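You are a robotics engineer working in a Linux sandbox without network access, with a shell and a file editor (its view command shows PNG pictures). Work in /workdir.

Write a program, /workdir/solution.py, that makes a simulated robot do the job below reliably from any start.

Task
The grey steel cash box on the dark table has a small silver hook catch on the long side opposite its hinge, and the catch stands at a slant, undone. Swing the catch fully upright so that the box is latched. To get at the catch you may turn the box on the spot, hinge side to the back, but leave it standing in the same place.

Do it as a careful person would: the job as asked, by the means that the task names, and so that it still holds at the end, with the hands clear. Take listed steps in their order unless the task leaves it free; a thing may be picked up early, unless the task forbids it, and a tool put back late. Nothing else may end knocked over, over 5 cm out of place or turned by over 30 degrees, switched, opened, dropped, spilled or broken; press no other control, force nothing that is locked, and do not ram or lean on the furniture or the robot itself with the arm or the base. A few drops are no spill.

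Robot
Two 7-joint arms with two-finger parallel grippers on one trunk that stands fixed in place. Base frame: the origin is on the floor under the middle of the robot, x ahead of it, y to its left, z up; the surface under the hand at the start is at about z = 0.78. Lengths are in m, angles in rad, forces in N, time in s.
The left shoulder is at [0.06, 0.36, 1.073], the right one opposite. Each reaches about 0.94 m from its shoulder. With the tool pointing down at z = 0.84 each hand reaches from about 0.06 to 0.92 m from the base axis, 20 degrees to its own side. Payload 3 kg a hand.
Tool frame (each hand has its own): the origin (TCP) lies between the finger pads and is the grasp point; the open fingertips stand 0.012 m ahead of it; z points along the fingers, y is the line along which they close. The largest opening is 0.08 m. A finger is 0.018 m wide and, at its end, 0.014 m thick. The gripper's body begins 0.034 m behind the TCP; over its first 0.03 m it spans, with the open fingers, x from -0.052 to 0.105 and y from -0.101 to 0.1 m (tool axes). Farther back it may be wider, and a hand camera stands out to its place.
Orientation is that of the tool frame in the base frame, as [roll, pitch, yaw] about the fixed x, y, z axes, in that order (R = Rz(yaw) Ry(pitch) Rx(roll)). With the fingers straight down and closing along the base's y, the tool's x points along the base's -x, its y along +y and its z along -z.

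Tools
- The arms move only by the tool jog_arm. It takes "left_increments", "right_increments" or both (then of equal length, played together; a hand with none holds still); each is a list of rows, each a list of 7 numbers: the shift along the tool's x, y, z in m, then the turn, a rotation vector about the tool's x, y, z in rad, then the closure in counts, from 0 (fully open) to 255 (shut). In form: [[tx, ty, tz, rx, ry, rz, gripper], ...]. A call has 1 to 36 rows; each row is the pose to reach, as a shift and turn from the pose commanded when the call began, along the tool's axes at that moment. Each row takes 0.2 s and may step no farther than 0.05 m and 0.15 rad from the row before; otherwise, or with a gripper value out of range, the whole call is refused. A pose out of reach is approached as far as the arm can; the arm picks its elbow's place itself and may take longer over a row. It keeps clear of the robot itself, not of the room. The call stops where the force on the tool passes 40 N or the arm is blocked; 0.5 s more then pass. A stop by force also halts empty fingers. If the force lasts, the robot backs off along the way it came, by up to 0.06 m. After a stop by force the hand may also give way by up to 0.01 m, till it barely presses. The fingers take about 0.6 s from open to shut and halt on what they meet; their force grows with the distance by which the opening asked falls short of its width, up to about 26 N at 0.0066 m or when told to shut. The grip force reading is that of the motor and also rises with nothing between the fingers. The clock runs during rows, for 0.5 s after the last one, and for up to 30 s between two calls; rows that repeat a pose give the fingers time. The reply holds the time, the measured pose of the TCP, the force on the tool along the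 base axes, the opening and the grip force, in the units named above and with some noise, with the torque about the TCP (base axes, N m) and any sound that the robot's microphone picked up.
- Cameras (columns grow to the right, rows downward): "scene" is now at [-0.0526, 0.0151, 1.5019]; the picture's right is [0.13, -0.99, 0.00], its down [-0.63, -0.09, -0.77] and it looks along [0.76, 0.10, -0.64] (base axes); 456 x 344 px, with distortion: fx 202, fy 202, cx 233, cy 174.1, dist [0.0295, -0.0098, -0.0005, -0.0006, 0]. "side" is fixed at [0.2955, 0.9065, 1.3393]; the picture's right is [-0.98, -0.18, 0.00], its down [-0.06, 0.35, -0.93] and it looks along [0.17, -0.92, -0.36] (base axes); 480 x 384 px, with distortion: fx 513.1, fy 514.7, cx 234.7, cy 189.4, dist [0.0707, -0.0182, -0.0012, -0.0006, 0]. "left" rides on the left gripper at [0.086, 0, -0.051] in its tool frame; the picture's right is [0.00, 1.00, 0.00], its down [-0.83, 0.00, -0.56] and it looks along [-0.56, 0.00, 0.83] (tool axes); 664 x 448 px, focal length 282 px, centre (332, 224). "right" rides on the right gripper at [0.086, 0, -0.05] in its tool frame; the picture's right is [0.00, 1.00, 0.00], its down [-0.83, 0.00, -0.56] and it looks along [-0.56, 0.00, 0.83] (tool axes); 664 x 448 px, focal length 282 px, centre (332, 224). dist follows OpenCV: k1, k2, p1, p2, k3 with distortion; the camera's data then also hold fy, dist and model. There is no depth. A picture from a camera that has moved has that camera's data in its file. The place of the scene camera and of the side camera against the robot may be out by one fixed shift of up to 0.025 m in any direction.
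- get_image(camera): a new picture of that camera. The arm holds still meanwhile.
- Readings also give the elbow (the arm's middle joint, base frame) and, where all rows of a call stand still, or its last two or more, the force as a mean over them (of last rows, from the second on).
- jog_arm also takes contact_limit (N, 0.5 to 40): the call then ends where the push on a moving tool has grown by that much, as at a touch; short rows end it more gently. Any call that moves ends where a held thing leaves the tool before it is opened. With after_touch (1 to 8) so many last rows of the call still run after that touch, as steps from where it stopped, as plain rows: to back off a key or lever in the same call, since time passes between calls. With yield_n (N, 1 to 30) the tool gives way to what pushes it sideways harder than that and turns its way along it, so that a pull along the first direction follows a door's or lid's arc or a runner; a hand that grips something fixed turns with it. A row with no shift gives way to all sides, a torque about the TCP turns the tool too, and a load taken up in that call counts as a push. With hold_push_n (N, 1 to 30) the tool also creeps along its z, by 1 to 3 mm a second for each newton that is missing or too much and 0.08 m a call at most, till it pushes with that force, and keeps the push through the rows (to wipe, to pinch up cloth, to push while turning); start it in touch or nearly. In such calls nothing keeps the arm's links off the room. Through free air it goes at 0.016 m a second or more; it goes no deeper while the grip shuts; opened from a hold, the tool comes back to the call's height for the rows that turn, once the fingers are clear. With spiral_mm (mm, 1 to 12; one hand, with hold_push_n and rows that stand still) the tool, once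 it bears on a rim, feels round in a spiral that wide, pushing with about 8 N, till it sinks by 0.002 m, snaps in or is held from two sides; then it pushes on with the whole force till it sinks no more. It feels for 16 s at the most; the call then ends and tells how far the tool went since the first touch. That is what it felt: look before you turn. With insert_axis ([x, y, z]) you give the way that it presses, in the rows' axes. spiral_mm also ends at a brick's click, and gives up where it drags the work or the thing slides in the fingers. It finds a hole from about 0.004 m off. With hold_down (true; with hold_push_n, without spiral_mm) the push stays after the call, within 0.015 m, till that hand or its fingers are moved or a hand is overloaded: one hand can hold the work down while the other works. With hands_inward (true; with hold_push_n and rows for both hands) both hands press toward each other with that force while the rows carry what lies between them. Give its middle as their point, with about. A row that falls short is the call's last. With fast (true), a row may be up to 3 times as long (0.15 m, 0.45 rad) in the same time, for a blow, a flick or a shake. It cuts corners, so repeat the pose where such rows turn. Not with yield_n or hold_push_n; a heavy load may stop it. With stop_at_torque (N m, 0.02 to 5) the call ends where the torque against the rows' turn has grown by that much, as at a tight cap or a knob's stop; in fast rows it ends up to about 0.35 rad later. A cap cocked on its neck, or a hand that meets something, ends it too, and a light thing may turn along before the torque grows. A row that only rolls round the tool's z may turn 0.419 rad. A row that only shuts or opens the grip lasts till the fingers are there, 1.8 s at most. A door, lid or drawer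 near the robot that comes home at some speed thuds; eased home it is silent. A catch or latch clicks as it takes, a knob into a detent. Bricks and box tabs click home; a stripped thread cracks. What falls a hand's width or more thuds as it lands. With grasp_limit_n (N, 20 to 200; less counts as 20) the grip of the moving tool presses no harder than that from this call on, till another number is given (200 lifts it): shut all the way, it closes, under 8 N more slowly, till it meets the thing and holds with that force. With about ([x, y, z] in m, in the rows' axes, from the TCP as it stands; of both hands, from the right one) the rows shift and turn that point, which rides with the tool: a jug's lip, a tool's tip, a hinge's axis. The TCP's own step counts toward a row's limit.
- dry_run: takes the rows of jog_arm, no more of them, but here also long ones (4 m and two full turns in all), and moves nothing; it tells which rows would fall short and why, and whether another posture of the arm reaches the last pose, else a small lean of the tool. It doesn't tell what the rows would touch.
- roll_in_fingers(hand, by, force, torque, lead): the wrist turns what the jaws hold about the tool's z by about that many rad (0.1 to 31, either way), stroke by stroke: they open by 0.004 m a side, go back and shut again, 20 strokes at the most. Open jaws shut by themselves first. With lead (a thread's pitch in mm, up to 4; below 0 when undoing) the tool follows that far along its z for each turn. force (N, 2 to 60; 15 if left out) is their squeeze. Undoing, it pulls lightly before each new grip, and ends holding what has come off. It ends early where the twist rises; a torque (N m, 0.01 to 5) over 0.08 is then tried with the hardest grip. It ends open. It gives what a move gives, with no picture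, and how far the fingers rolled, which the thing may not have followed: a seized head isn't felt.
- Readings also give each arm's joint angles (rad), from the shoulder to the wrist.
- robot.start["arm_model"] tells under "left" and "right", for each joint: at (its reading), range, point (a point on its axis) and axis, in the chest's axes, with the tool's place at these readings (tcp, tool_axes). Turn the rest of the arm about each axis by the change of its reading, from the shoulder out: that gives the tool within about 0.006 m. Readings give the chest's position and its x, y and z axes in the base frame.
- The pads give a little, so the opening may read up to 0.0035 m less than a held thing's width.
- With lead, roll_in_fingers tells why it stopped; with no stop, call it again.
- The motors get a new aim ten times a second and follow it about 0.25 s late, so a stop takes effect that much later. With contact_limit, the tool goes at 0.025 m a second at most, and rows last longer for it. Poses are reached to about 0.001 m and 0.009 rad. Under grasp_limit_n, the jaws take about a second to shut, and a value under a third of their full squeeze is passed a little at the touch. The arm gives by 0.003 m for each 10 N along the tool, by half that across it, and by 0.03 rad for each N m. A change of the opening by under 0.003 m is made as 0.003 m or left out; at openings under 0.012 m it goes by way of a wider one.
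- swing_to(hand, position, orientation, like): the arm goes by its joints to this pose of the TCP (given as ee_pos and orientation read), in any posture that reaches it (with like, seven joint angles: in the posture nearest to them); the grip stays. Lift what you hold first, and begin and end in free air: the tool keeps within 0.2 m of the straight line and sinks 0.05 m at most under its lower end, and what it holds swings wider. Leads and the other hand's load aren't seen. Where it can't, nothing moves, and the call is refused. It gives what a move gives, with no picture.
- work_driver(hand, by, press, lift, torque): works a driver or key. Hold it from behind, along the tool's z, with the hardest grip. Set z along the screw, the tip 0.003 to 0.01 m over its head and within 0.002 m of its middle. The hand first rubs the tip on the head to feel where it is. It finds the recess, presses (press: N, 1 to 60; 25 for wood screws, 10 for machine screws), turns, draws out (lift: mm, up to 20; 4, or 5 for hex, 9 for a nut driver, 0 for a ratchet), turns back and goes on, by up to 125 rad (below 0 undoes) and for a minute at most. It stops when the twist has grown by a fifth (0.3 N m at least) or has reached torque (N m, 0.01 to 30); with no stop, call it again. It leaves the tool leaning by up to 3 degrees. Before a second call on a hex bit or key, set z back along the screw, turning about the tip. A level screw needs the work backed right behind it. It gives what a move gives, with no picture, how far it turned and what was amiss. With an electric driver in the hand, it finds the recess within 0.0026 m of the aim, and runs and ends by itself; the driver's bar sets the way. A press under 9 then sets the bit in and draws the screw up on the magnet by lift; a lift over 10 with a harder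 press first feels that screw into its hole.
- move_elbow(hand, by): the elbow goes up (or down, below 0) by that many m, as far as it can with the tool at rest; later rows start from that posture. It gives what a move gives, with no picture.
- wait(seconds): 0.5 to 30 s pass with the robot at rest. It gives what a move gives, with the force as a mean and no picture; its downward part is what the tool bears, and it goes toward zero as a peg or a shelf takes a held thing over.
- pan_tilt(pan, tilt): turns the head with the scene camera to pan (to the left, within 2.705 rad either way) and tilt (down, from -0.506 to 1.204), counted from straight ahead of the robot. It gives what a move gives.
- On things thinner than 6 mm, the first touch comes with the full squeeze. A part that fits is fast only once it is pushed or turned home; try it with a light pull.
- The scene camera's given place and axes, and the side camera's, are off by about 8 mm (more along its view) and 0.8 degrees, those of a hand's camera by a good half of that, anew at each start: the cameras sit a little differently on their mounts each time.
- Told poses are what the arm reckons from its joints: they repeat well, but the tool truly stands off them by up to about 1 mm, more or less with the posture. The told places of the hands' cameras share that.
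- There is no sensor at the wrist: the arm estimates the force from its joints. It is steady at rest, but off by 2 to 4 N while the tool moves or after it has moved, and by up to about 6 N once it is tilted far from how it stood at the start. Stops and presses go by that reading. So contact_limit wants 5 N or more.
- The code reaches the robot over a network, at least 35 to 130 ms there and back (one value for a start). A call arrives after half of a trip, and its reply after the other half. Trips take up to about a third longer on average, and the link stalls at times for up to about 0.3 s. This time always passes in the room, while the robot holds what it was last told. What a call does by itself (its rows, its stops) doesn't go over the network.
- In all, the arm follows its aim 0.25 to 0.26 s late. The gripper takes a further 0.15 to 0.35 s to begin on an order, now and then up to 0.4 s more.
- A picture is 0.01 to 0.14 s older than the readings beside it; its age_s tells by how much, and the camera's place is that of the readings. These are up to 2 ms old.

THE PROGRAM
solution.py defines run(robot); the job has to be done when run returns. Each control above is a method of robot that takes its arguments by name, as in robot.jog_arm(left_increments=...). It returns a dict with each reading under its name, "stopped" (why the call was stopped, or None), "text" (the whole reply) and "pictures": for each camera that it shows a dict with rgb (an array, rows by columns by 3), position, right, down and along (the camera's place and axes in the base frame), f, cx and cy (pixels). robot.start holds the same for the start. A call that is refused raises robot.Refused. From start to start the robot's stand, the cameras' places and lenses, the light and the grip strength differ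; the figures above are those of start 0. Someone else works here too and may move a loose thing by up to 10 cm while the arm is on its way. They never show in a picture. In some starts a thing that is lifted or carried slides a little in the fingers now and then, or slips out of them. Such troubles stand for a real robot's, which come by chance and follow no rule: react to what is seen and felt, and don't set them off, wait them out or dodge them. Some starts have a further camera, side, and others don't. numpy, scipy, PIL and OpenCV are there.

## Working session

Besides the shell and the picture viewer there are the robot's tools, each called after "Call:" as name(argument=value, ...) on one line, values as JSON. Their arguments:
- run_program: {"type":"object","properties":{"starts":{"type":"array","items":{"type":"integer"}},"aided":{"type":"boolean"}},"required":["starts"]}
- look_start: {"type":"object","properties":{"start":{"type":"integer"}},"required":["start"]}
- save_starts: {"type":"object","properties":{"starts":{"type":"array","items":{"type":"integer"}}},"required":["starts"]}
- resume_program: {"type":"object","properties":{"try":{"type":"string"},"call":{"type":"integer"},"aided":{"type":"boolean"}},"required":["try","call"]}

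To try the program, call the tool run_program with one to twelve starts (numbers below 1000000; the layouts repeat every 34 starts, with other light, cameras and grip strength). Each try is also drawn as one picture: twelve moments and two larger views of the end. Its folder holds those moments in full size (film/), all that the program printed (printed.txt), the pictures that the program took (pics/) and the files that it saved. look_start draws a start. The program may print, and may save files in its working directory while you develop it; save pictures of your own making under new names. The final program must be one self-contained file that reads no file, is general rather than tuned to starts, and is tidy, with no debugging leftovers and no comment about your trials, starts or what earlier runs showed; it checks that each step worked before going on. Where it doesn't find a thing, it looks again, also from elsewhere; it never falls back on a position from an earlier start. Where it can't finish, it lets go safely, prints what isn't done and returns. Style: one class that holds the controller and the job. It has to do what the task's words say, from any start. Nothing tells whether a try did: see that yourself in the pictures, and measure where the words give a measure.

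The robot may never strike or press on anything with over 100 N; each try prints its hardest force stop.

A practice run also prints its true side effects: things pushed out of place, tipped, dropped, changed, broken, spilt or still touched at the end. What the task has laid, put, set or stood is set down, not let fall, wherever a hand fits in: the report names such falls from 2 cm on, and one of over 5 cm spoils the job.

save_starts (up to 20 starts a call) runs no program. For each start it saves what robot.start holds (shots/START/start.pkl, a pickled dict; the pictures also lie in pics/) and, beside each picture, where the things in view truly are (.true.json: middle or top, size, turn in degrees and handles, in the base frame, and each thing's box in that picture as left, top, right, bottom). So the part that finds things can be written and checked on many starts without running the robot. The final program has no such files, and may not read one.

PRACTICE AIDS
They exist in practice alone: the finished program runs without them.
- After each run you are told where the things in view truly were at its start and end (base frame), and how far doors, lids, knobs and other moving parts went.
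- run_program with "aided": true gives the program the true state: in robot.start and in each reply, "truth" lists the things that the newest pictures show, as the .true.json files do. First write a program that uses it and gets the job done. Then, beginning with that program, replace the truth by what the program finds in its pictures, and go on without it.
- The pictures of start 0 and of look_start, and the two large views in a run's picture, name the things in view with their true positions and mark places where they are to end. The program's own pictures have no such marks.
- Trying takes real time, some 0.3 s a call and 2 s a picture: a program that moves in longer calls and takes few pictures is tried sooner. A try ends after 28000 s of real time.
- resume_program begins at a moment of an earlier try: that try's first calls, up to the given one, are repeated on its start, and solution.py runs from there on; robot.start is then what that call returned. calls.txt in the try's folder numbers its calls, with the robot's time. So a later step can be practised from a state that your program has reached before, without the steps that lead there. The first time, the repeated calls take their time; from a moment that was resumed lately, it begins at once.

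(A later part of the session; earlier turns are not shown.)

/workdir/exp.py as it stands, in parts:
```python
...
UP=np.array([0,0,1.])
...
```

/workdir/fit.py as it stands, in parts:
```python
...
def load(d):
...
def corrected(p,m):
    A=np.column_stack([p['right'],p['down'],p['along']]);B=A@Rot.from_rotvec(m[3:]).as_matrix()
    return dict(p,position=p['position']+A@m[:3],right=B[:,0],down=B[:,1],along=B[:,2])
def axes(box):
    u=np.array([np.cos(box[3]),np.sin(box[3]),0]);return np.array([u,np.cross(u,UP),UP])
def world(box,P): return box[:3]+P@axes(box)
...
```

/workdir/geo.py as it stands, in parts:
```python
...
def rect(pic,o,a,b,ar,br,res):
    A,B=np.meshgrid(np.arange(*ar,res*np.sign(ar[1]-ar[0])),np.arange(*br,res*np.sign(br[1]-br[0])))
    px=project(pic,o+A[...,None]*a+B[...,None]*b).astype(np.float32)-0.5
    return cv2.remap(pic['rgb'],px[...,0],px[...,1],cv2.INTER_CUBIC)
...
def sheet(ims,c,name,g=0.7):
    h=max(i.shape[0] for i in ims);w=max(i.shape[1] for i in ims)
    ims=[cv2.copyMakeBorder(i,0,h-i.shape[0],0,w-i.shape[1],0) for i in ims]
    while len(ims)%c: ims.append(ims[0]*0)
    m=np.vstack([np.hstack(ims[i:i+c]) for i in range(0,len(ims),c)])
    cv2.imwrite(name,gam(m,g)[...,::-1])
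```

```bash
cd /workdir && ls && cat lib.py && cat fit.py && cat exp.py
```

```text
cal1.pkl
cal1.py
cal2.py
exp.py
fit.py
geo.py
grid.py
lib.py
mk.py
mont.py
pics
runs
shots
solution.py
start0
t1.py
t2.py
t3.py
tab.py
v
import numpy as np, pickle
from scipy.spatial.transform import Rotation as Rot
UP=np.array([0,0,1.])
class Base:
    def __init__(s,robot):
        s.r=robot; s.last=robot.start; s.grip={'left':0,'right':0}; s.k=0
    def pose(s,h='left'):
        return np.array(s.last[h+'_ee_pos']),Rot.from_euler('xyz',s.last[h+'_orientation']).as_matrix()
    def move(s,p,R,h='left',grip=None,step=0.035,rstep=0.12,hold=0,**kw):
        if grip is not None: s.grip[h]=grip
        p0,R0=s.pose(h)
        d=R0.T@(p-p0); w=Rot.from_matrix(R0.T@R).as_rotvec()
        n=int(max(1,np.ceil(np.linalg.norm(d)/step),np.ceil(np.linalg.norm(w)/rstep)))
        assert n+hold<=36,n
        rows=[[*map(float,d*i/n),*map(float,w*i/n),s.grip[h]] for i in list(range(1,n+1))+[n]*hold]
        s.last=s.r.jog_arm(**{h+'_increments':rows},**kw)
        p1,R1=s.pose(h)
        print('move t',s.last['time'],'err',np.round(p1-p,4),'rot',np.round(Rot.from_matrix(R1.T@R).as_rotvec(),3),'F',s.last[h+'_force'],'stop',s.last['stopped'],list(s.last.get('pictures',{})))
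        return s.last
    def snap(s,cam='left',name=None):
        r=s.r.get_image(camera=cam)
        s.k+=1
        pickle.dump(r,open(f'snap_{s.k:02d}_{name or cam}.pkl','wb'))
        return r
def tool(n,tilt):
    z=-UP*np.cos(tilt)-n*np.sin(tilt); x=n*np.cos(tilt)-UP*np.sin(tilt)
    return np.column_stack([x,np.cross(z,x),z])
import numpy as np,cv2,pickle,glob,itertools
from scipy.spatial.transform import Rotation as Rot
from scipy.optimize import least_squares
from geo import project,sheet,rect,gam,UP
def load(d):
    out=[]
    for f in sorted(glob.glob(d+'/snap_*.pkl')):
        r=pickle.load(open(f,'rb'))
        p=dict(r['pictures']['left']);p['name']=f.split('_')[-1][:-4]
        p['grey']=cv2.GaussianBlur(p['rgb'].astype(np.float32).mean(2),(0,0),0.7)
        T={t['name']:t for t in r['truth']};b=T['cash box']
        p['box']=np.array([*b['centre'][:2],0.78,np.radians(b['yaw'])]);p['th']=T['cash box catch']['now']
        st=r['state'];p['tcp']=np.array(st['left_ee_pos']);p['R']=Rot.from_euler('xyz',st['left_orientation']).as_matrix();p['w']=st['left_grip_width']
        out.append(p)
    return out
def corrected(p,m):
    A=np.column_stack([p['right'],p['down'],p['along']]);B=A@Rot.from_rotvec(m[3:]).as_matrix()
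    return dict(p,position=p['position']+A@m[:3],right=B[:,0],down=B[:,1],along=B[:,2])
def axes(box):
    u=np.array([np.cos(box[3]),np.sin(box[3]),0]);return np.array([u,np.cross(u,UP),UP])
def world(box,P): return box[:3]+P@axes(box)
def sil(eye,sh,keys=None):
    L,W,H,rv,rt,rb=sh;half=np.array([L,W,H])/2;c=np.array([0,0,H/2]);out=[]
    for k in range(3):
        i,j=[a for a in range(3) if a!=k]
        for si,sj in itertools.product((-1,1),repeat=2):
            key=(k,si,sj)
            if keys is not None and key not in keys: continue
            r=rv if k==2 else (rt if sj>0 else rb)
            q=c.copy();q[i]+=si*(half[i]-r);q[j]+=sj*(half[j]-r)
            d=np.array([si*(eye-q)[i],sj*(eye-q)[j]]);a0=np.arctan2(d[1],d[0]);da=np.arccos(r/np.hypot(*d))
            cand=[(a+np.pi)%(2*np.pi)-np.pi for a in(a0+da,a0-da)]
            a=min(cand,key=lambda a:abs(a-np.pi/4))
            if keys is None and not 0<a<np.pi/2: continue
            m=np.zeros(3);m[i]=si*np.cos(a);m[j]=sj*np.sin(a);e=np.eye(3)[k]*(half[k]-0.018)
            out.append((key,q+r*m-e,q+r*m+e,-m))
    return out
def search(p,P,T,D,reach,polar=True):
    x=project(p,P);t=project(p,P+1e-4*T)-x;t/=np.linalg.norm(t,axis=1)[:,None]
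    n=t[:,::-1]*[1,-1];n*=np.where(np.sum(n*(project(p,P+1e-4*D)-x),1)<0,-1,1)[:,None]
    s=np.arange(-reach-1,reach+1.01,0.5);k=np.arange(-2,3.)
    g=(x[:,None,None]+s[None,:,None,None]*n[:,None,None]+k[None,None,:,None]*t[:,None,None]-0.5).astype(np.float32).reshape(len(x),-1,2)
    prof=cv2.remap(p['grey'],g[...,0],g[...,1],cv2.INTER_LINEAR,borderMode=cv2.BORDER_REPLICATE).reshape(len(x),len(s),-1).mean(2)
    d=prof[:,2:]-prof[:,:-2]
    if not polar:d=abs(d)
    s=s[1:-1];i=np.argmax(d[:,1:-1]*np.exp(-.5*(s[1:-1]/reach)**2),1)+1;r=np.arange(len(x))
    a,b,c=d[r,i-1],d[r,i],d[r,i+1];off=s[i]+0.5*np.clip(0.5*(a-c)/np.minimum(a-2*b+c,-1e-6),-1,1)
    h,w=p['grey'].shape;ok=(x>4).all(1)&(x<[w-4,h-4]).all(1)&(b>3)
    return x+off[:,None]*n,n,ok,b
def fingermask(p):
    m=np.zeros(p['grey'].shape,np.uint8);w=p['w']/2
    for s in(-1,1):
        P=np.array([(x,s*(w+y),z) for x in(-.012,.012) for y,z in((-.004,.015),(.017,.015),(-.004,-.008),(.03,-.022),(.03,-.04),(0,-.04))])
        cv2.fillConvexPoly(m,cv2.convexHull(project(p,p['tcp']+P@p['R'].T).astype(np.int32)),1)
    return m
def free(p,x):
    m=fingermask(p);i=np.clip(x.astype(int),0,np.array(m.shape[::-1])-1);return m[i[:,1],i[:,0]]==0
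def samp(A,B,n): 
    f=np.linspace(0,1,n)[:,None];return A+f*(B-A)
def eye_in(p,box): return axes(box)@(p['position']-box[:3])
import numpy as np
from scipy.spatial.transform import Rotation as Rot
UP=np.array([0,0,1.])
def tool(n,tilt):
    z=-UP*np.cos(tilt)-n*np.sin(tilt); x=n*np.cos(tilt)-UP*np.sin(tilt)
    return np.column_stack([x,np.cross(z,x),z])
def run(robot):
    st=robot.start
    gap,h,t,da=min(PAR.items(),key=lambda kv:np.hypot(*(np.array(kv[0])-st['left_ee_pos'][:2])))[1]
    gap,h,da=gap/1e3,h/1e3,da/1e3
    cmd=[np.array(st['left_ee_pos']),Rot.from_euler('xyz',st['left_orientation']).as_matrix()]
    log=[]
    def go(pts,R,step,hold=1,name=None,**kw):
        p0,R0=cmd;w=Rot.from_matrix(R0.T@R).as_rotvec();rows=[];a=p0
        for p in pts:
            k=int(max(1,np.ceil(np.linalg.norm(p-a)/step),np.ceil(np.linalg.norm(w)/.12)))
            rows+=[[*(R0.T@(a+(p-a)*i/k-p0)),*(w*i/k),255] for i in range(1,k+1)];a=p
        rows+=[rows[-1]]*hold
        r=robot.jog_arm(left_increments=[[float(v) for v in x] for x in rows],**kw);cmd[:]=a,R
        T={q['name']:q for q in r['truth']}
        e=np.array(r['left_ee_pos'])-a;F=np.array(r['left_force'])
        if name: log.append(f"{name}: th {T['cash box catch']['now']} box {np.round((np.array(T['cash box']['centre'])-c)@np.array([u,n]).T*1e3)} e {np.round(np.array([u,n,UP])@e*1e3,1)} F {np.round(np.array([u,n,UP])@F,1)} {r['stopped'] or ''}")
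        return r
    T={q['name']:q for q in st['truth']}
    c=np.array(T['cash box']['centre']);c[2]=0.78;y=np.radians(T['cash box']['yaw'])
    u=np.array([np.cos(y),np.sin(y),0]);n=np.cross(u,UP)
    P=lambda a,bb,z:c+a*u+bb*n+z*UP
    R=tool(n,t);tip=R@np.array([-0.009,0,0.012])
    def at(th,g=None):
        th=np.radians(th)
        a=0.065+0.0098*np.cos(th)+0.0362*np.sin(th);z=0.032-0.0098*np.sin(th)+0.0362*np.cos(th)
        return P(a+0.014+da,0.085+(gap if g is None else g),z-h)-tip
    go([P(0.08,0.17,0.18)],R,.04,0)
    go([at(42,.02)+u*.006],R,.03);robot.get_image(camera='left')
    go([at(42)+u*.006],R,.004,name='in')
    go([at(a) for a in(42,38,34,30,26,22)],R,.003,name='22')
    go([at(a) for a in(18,14,10,6,3,0)],R,.003,name='0')
    go([at(0)-u*.0025],R,.001,name='over')
    go([at(0)+u*.006],R,.003,name='back')
    go([at(0,.02)+u*.008],R,.005,name='out')
    go([P(0.08,0.17,0.18)],R,.04,0)
    print('PAR',gap,h,t,da);print('\n'.join(log))
```

```bash
cd /workdir && cat geo.py grid.py cal1.py cal2.py; ls runs; ls runs/005_start2; ls shots/0 shots/0/pics; cat shots/0/pics/*scene.true.json
```

```text
import numpy as np,cv2,pickle,glob
UP=np.array([0,0,1.])
def project(pic,P):
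    d=np.asarray(P)-pic['position']
    z=d@pic['along'];x=d@pic['right']/z;y=d@pic['down']/z
    if 'dist' in pic:
        k1,k2,p1,p2,k3=pic['dist'];r2=x*x+y*y;g=1+r2*(k1+r2*(k2+r2*k3))
        x,y=x*g+2*p1*x*y+p2*(r2+2*x*x),y*g+p1*(r2+2*y*y)+2*p2*x*y
    return np.stack([pic['cx']+pic['f']*x,pic['cy']+pic.get('fy',pic['f'])*y],-1)
def rect(pic,o,a,b,ar,br,res):
    A,B=np.meshgrid(np.arange(*ar,res*np.sign(ar[1]-ar[0])),np.arange(*br,res*np.sign(br[1]-br[0])))
    px=project(pic,o+A[...,None]*a+B[...,None]*b).astype(np.float32)-0.5
    return cv2.remap(pic['rgb'],px[...,0],px[...,1],cv2.INTER_CUBIC)
def snaps(d):
    out=[]
    for f in sorted(glob.glob(d+'/snap_*.pkl')):
        r=pickle.load(open(f,'rb'))
        out+= [(f,k,p) for k,p in r['pictures'].items()]
    return out
def gam(m,g=0.6): return (255*(m/255.)**g).astype(np.uint8)
def sheet(ims,c,name,g=0.7):
    h=max(i.shape[0] for i in ims);w=max(i.shape[1] for i in ims)
    ims=[cv2.copyMakeBorder(i,0,h-i.shape[0],0,w-i.shape[1],0) for i in ims]
    while len(ims)%c: ims.append(ims[0]*0)
    m=np.vstack([np.hstack(ims[i:i+c]) for i in range(0,len(ims),c)])
    cv2.imwrite(name,gam(m,g)[...,::-1])
import sys,cv2,numpy as np
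out,c,gamma=sys.argv[1],int(sys.argv[2]),float(sys.argv[3]);ims=[cv2.imread(f) for f in sys.argv[4:]]
h=max(i.shape[0] for i in ims);w=max(i.shape[1] for i in ims)
ims=[cv2.copyMakeBorder(i,0,h-i.shape[0],0,w-i.shape[1],0) for i in ims]
while len(ims)%c: ims.append(ims[0]*0)
m=np.vstack([np.hstack(ims[i:i+c]) for i in range(0,len(ims),c)])
cv2.imwrite(out,(255*(m/255.)**gamma).astype(np.uint8))
from fit import *
S={s:load(f'runs/005_start{s}')[:4] for s in range(2,14)}
sh=np.array([.25,.17,.09,.01,.008,.006]);M={s:np.zeros(6) for s in S}
def obs(p,m,sh,reach):
    q=corrected(p,m);out=[]
    for key,A,B,D in sil(eye_in(q,p['box']),sh):
        n=int(np.clip(np.linalg.norm(B-A)/0.006,5,40));X=axes(p['box'])
        x,nr,ok,b=search(q,world(p['box'],samp(A,B,n)),(B-A)@X,D@X,reach)
        ok&=free(q,x);out.append((key,n,x,nr,ok))
    return out
def res(p,m,sh,O):
    q=corrected(p,m);E={e[0]:e for e in sil(eye_in(q,p['box']),sh,[o[0] for o in O])}
    return [np.sum((project(q,world(p['box'],samp(*E[k][1:3],n)))-x)*nr,1)[ok] for k,n,x,nr,ok in O]
def one(s,reach,views):
    O=[obs(p,M[s],sh,reach) for p in views]
    f=lambda m:np.concatenate([r for p,o in zip(views,O) for r in res(p,m,sh,o)]+[m/np.array([.005]*3+[.008]*3)*.5])
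    M[s]=least_squares(f,M[s],loss='cauchy',f_scale=max(.5,reach/6),x_scale=.01).x
for s in S:
    for r in(16,8,4):one(s,r,S[s][:2])
    for r in(8,4):one(s,r,S[s])
from scipy.sparse import lil_matrix
for it in range(3):
    O={s:[obs(p,M[s],sh,3) for p in S[s]] for s in S}
    def parts(v): return [np.concatenate([r for p,o in zip(S[s],O[s]) for r in res(p,v[6+6*i:12+6*i],v[:6],o)]+[v[6+6*i:12+6*i]/np.array([.005]*3+[.008]*3)*.5]) for i,s in enumerate(S)]
    v=np.concatenate([sh]+[M[s] for s in S]);ps=parts(v);J=lil_matrix((sum(map(len,ps)),len(v)));k=0
    for i,p in enumerate(ps):J[k:k+len(p),:6]=1;J[k:k+len(p),6+6*i:12+6*i]=1;k+=len(p)
    v=least_squares(lambda v:np.concatenate(parts(v)),v,loss='cauchy',f_scale=.5,x_scale=.01,jac_sparsity=J,max_nfev=25).x
    sh=v[:6];M={s:v[6+6*i:12+6*i] for i,s in enumerate(S)};print(np.round(sh,5))
for s in S: print(s,np.round(M[s]*1e3,1),[np.round(np.median(abs(np.concatenate(res(p,M[s],sh,o)))),2) for p,o in zip(S[s],O[s])])
for i in range(4):
    D={}
    for s in S:
        for o,r in zip(O[s][i],res(S[s][i],M[s],sh,O[s][i])):
            if len(r):D.setdefault(o[0],[]).append(np.median(r))
    print(i,{k:(round(float(np.mean(v)),2),round(float(np.std(v)),2)) for k,v in D.items()})
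pickle.dump((sh,M),open('cal1.pkl','wb'))
from fit import *
sh,M=pickle.load(open('cal1.pkl','rb'))
S={s:load(f'runs/005_start{s}') for s in range(2,14)}
def ticks(im,ar,br,res):
    for a in np.arange(np.ceil(min(ar)/.005)*.005,max(ar),.005):
        x=int(abs(a-ar[0])/res);cv2.line(im,(x,0),(x,10),(255,255,0));
        if round(a*1000)%10==0:cv2.putText(im,str(round(a*1000)),(x-8,24),0,.4,(255,255,0))
    for b in np.arange(np.ceil(min(br)/.005)*.005,max(br),.005):
        y=int(abs(b-br[0])/res);cv2.line(im,(0,y),(10,y),(255,255,0))
        if round(b*1000)%10==0:cv2.putText(im,str(round(b*1000)),(12,y+4),0,.4,(255,255,0))
    return im
ims=[]
for vi,ar in((0,(-.08,-.03)),(0,(.03,.08)),(4,(-.025,.025))):
    br=(-.035,.02)
    im=np.mean([rect(corrected(S[s][vi],M[s]),S[s][vi]['tcp']+S[s][vi]['R'][:,0]*.009,S[s][vi]['R'][:,1],S[s][vi]['R'][:,2],ar,br,.00008) for s in S],0).astype(np.uint8)
    ims.append(ticks(im,ar,br,.00008))
for vi in (1,2,3):
    ar=(.053,.105);br=(.072,.015)
    im=np.mean([rect(corrected(S[s][vi],M[s]),world(S[s][vi]['box'],np.array([0,.092,0])),axes(S[s][vi]['box'])[0],UP,ar,br,.00008) for s in S],0).astype(np.uint8)
    ims.append(ticks(im,ar,br,.00008))
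sheet(ims,3,'v/g.png',0.6)
003_start0
004_start1
005_start10
005_start11
005_start12
005_start13
005_start2
005_start3
005_start4
005_start5
005_start6
005_start7
005_start8
005_start9
006_start14
006_start15
006_start16
006_start17
006_start18
006_start19
006_start20
006_start21
006_start22
006_start23
006_start24
006_start25
calls.txt
film
film.png
pics
printed.txt
snap_01_top.pkl
snap_02_mid.pkl
snap_03_near.pkl
snap_04_close.pkl
snap_05_pre.pkl
snap_06_in.pkl
snap_07_push.pkl
snap_08_push.pkl
snap_09_push.pkl
snap_10_out.pkl
snap_11_after.pkl
solution.py
shots/0:
pics
start.pkl

shots/0/pics:
000_left.json
000_left.png
000_left.true.json
000_right.json
000_right.png
000_right.true.json
000_scene.json
000_scene.png
000_scene.true.json
000_side.json
000_side.png
000_side.true.json
{"time_s": 0.0, "things": [{"name": "cash box catch", "centre": [0.488, -0.062, 0.821], "handles": [[0.477, -0.068, 0.831]], "moves": "turns", "axis": [0.5, -0.87, 0.0], "pivot": [0.499, -0.055, 0.812], "now": 42.0, "shut_open": [0.0, 80.0]}, {"name": "storage box left latch", "centre": [0.769, -0.386, 0.926], "handles": [[0.769, -0.383, 0.934]], "moves": "turns", "axis": [-1.0, -0.08, 0.0], "pivot": [0.769, -0.383, 0.91], "now": -0.0, "shut_open": [0.0, 120.0], "box": [334, 169, 346, 181]}, {"name": "cash box lid", "centre": [0.599, -0.099, 0.861], "handles": [[0.554, -0.02, 0.838]], "moves": "turns", "axis": [0.87, 0.5, 0.0], "pivot": [0.643, -0.175, 0.833], "now": -0.0, "shut_open": [0.0, 105.0], "box": [247, 178, 310, 231]}, {"name": "storage box", "centre": [0.78, -0.531, 0.855], "size": [0.282, 0.2, 0.15], "yaw": -86.0, "tilt": 0, "foot_top_z": [0.78, 0.93], "box": [332, 163, 413, 207]}, {"name": "cash box", "centre": [0.6, -0.1, 0.806], "size": [0.25, 0.17, 0.053], "yaw": -150.0, "tilt":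 0, "foot_top_z": [0.78, 0.833], "box": [247, 193, 307, 239]}, {"name": "puzzle cube top layer", "centre": [0.653, -0.602, 0.828], "handles": [[0.653, -0.602, 0.827]], "moves": "turns", "axis": [0.0, 0.0, 1.0], "pivot": [0.653, -0.602, 0.827], "now": 0.0, "shut_open": [0.0, 360.0], "box": [379, 203, 402, 216]}, {"name": "puzzle cube middle layer", "centre": [0.653, -0.602, 0.808], "handles": [[0.653, -0.602, 0.808]], "moves": "turns", "axis": [0.0, 0.0, 1.0], "pivot": [0.653, -0.602, 0.808], "now": 0.0, "shut_open": [0.0, 360.0], "box": [377, 207, 399, 219]}, {"name": "puzzle cube", "centre": [0.653, -0.602, 0.789], "size": [0.057, 0.057, 0.019], "yaw": -69.0, "tilt": 0, "foot_top_z": [0.78, 0.799], "box": [375, 210, 397, 222]}, {"name": "storage box right latch", "centre": [0.791, -0.679, 0.927], "handles": [[0.792, -0.683, 0.934]], "moves": "turns", "axis": [1.0, 0.08, 0.0], "pivot": [0.791, -0.678, 0.91], "now": 11.0, "shut_open": [0.0, 120.0], "box": [396, 166, 413, 185]}, {"name": "hand fan rotor", "centre": [0.666, -0.673, 0.795], "moves": "turns", "axis": [0.0, 0.0, 1.0], "pivot": [0.666, -0.673, 0.795], "now": 0.0, "shut_open": [0.0, 360.0], "box": [398, 207, 410, 221]}, {"name": "charging stand", "centre": [0.85, 0.45, 0.826], "size": [0.094, 0.093, 0.052], "yaw": -90.0, "tilt": 0, "foot_top_z": [0.8, 0.852], "box": [170, 157, 187, 172]}, {"name": "hand fan", "centre": [0.664, -0.709, 0.802], "size": [0.151, 0.078, 0.044], "yaw": -93.0, "tilt": 0, "foot_top_z": [0.78, 0.824], "box": [395, 205, 432, 222]}]}
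```

```bash
cd /workdir && python3 grid.py v/g.png 3 0.7 $(for s in 2 7; do ls runs/005_start$s/pics/*left.png | sed -n '2,4p'; done) ; ls runs/005_start2/pics; python3 grid.py v/h.png 4 0.7 $(for s in 0 1 2 3 4 5 6 7 8 9 10 11; do echo shots/$s/pics/000_scene.png; done)
```

```text
000_left.json
000_left.png
000_right.json
000_right.png
000_scene.json
000_scene.png
000_side.json
000_side.png
002_left.json
002_left.png
004_left.json
004_left.png
007_left.json
007_left.png
009_left.json
009_left.png
011_left.json
011_left.png
013_left.json
013_left.png
016_left.json
016_left.png
018_left.json
018_left.png
020_left.json
020_left.png
024_left.json
024_left.png
026_left.json
026_left.png
```

View /workdir/v/g.png

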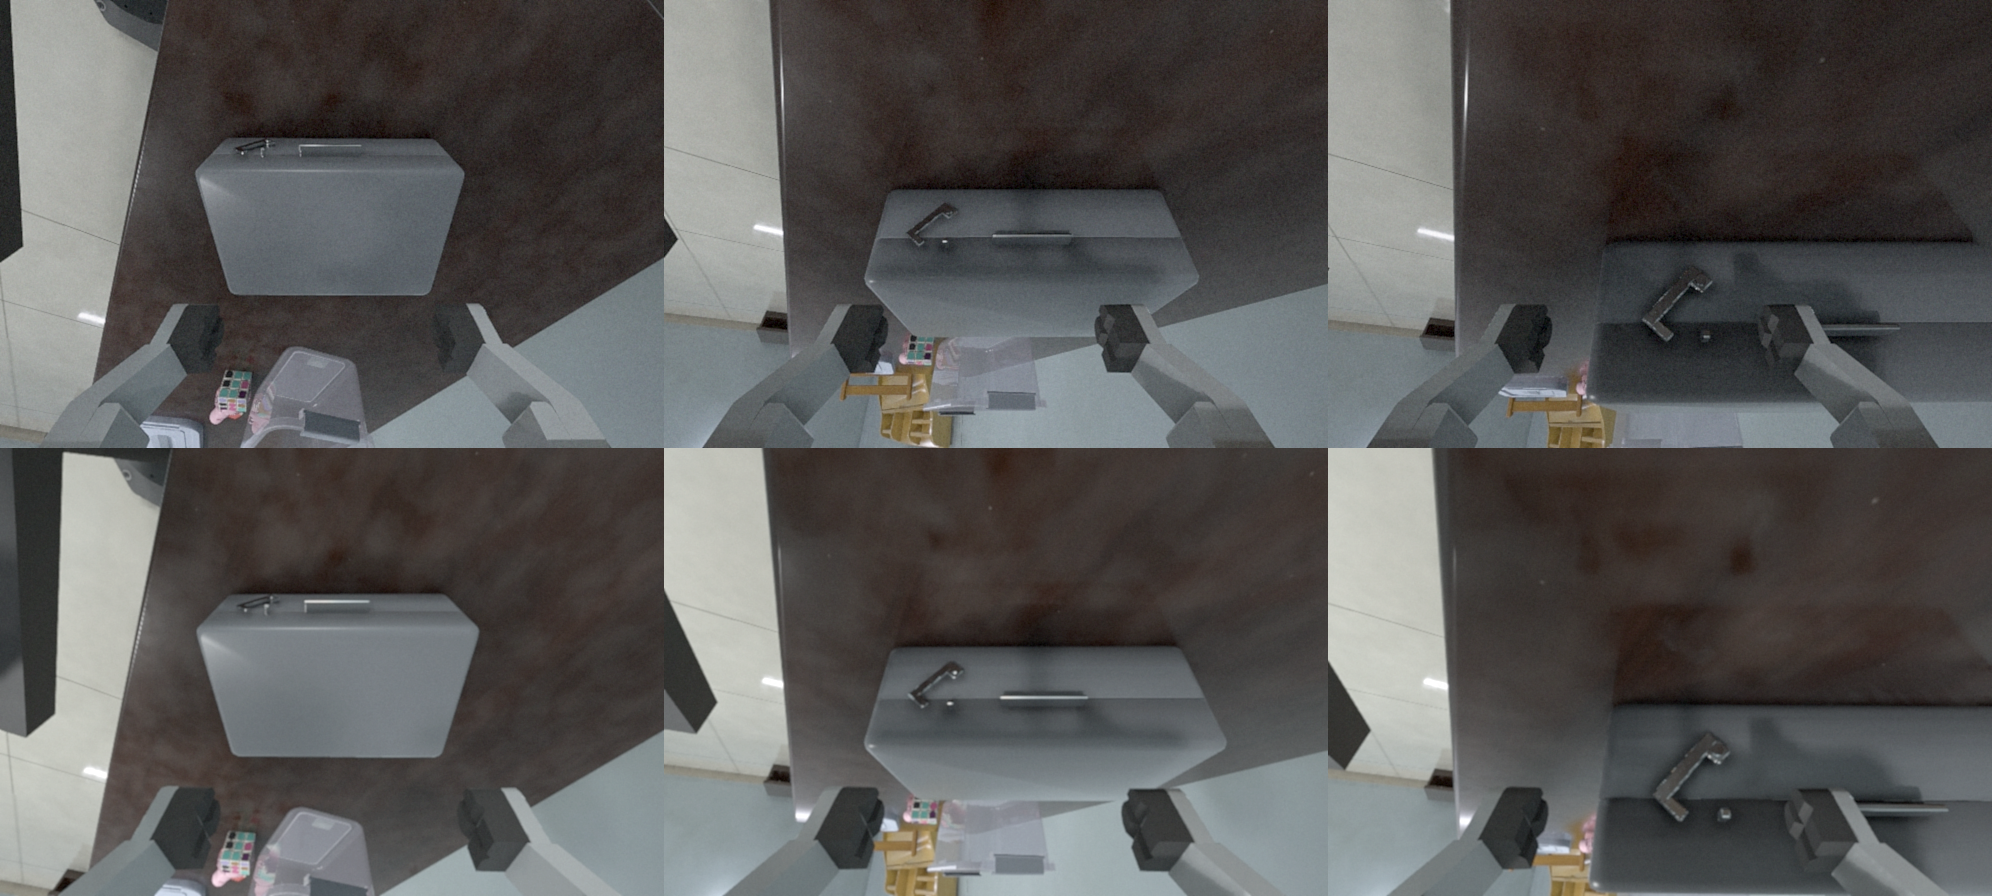

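View /workdir/v/h.png

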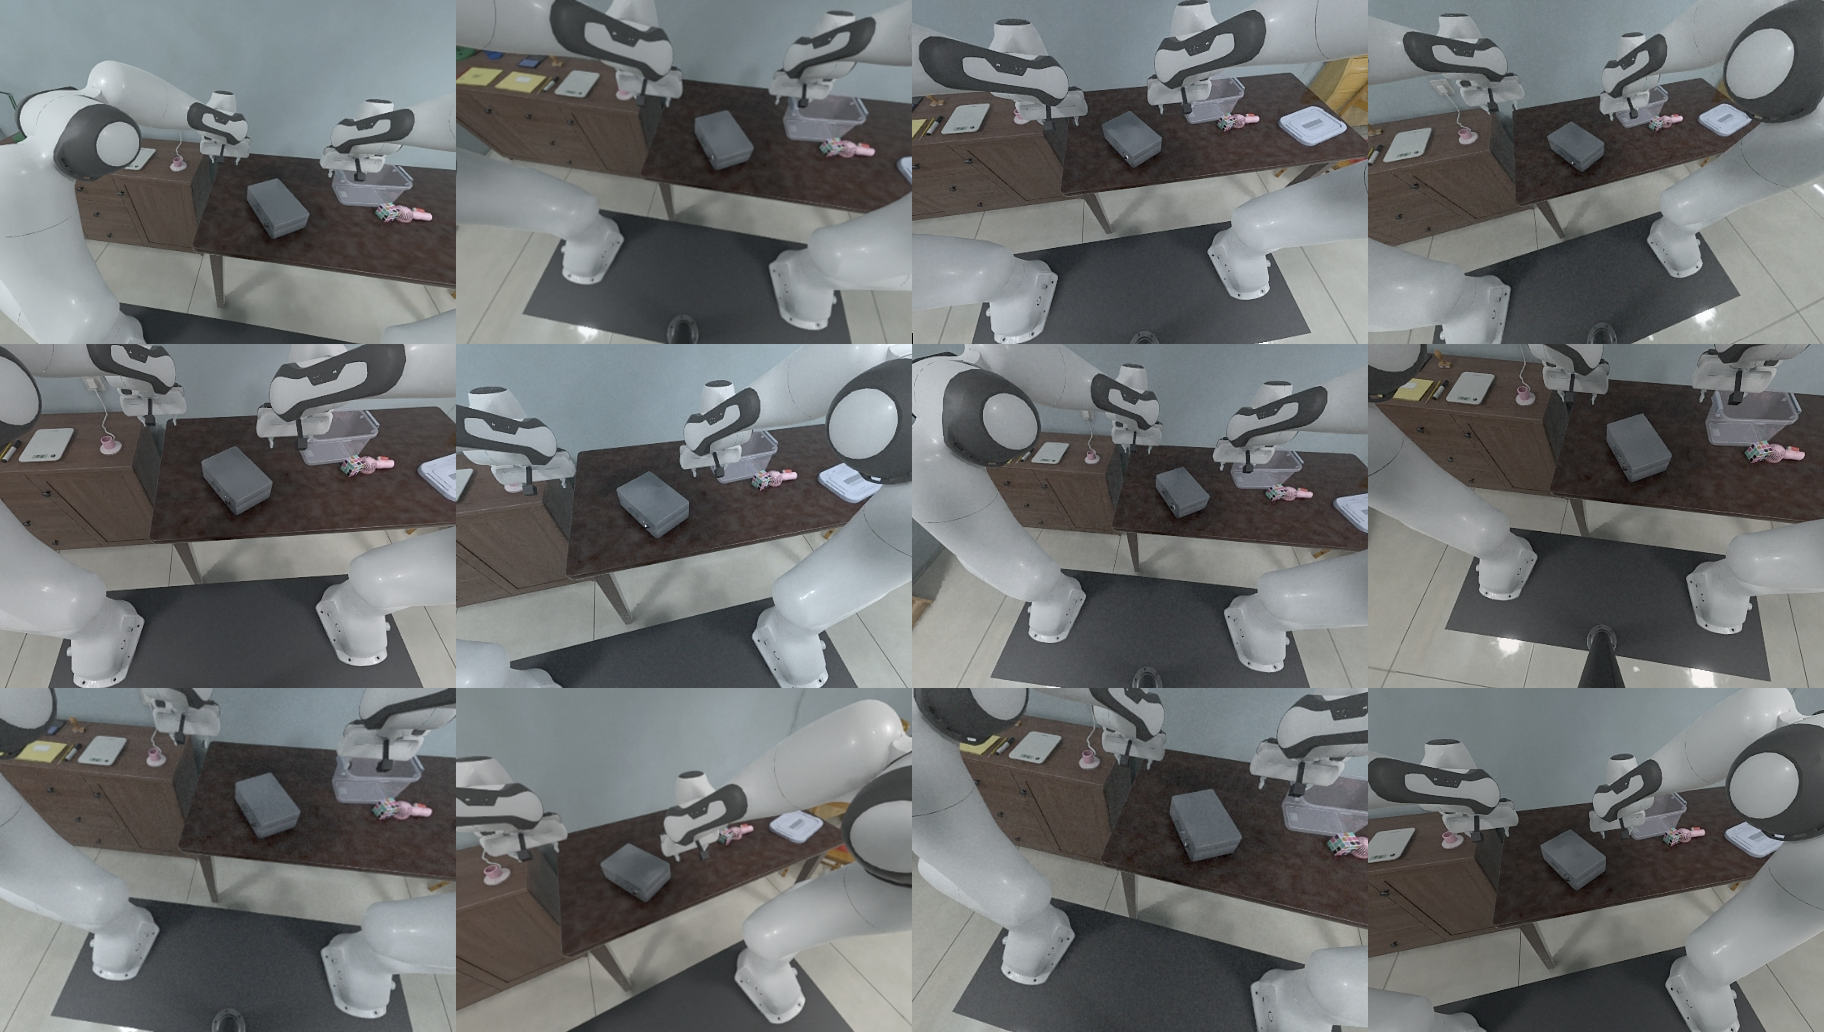

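```bash
cd /workdir && cat > t4.py <<'E'
from fit import *
sh,M=pickle.load(open('cal1.pkl','rb'))
S={s:load(f'runs/005_start{s}') for s in range(2,14)}
ims=[]
ar=(.045,.11);br=(.08,.015)
for vi in (1,2,4,10,9):
  for s in S:
    p=S[s][vi]
    im=rect(corrected(p,M[s]),world(p['box'],np.array([0,.092,0])),axes(p['box'])[0],UP,ar,br,.0004)
    im=np.clip(im*(110/np.median(im)),0,255).astype(np.uint8)
    cv2.putText(im,str(p['th']),(2,12),0,.4,(255,255,0))
    ims.append(im)
sheet(ims,12,'v/g.png',1)
ims=[]
for s in S:
    p=S[s][0]; ims.append(p['rgb'][270:448,100:570])
sheet(ims,4,'v/h.png',.7)
E
python3 t4.py
```

```text
(no output)
```

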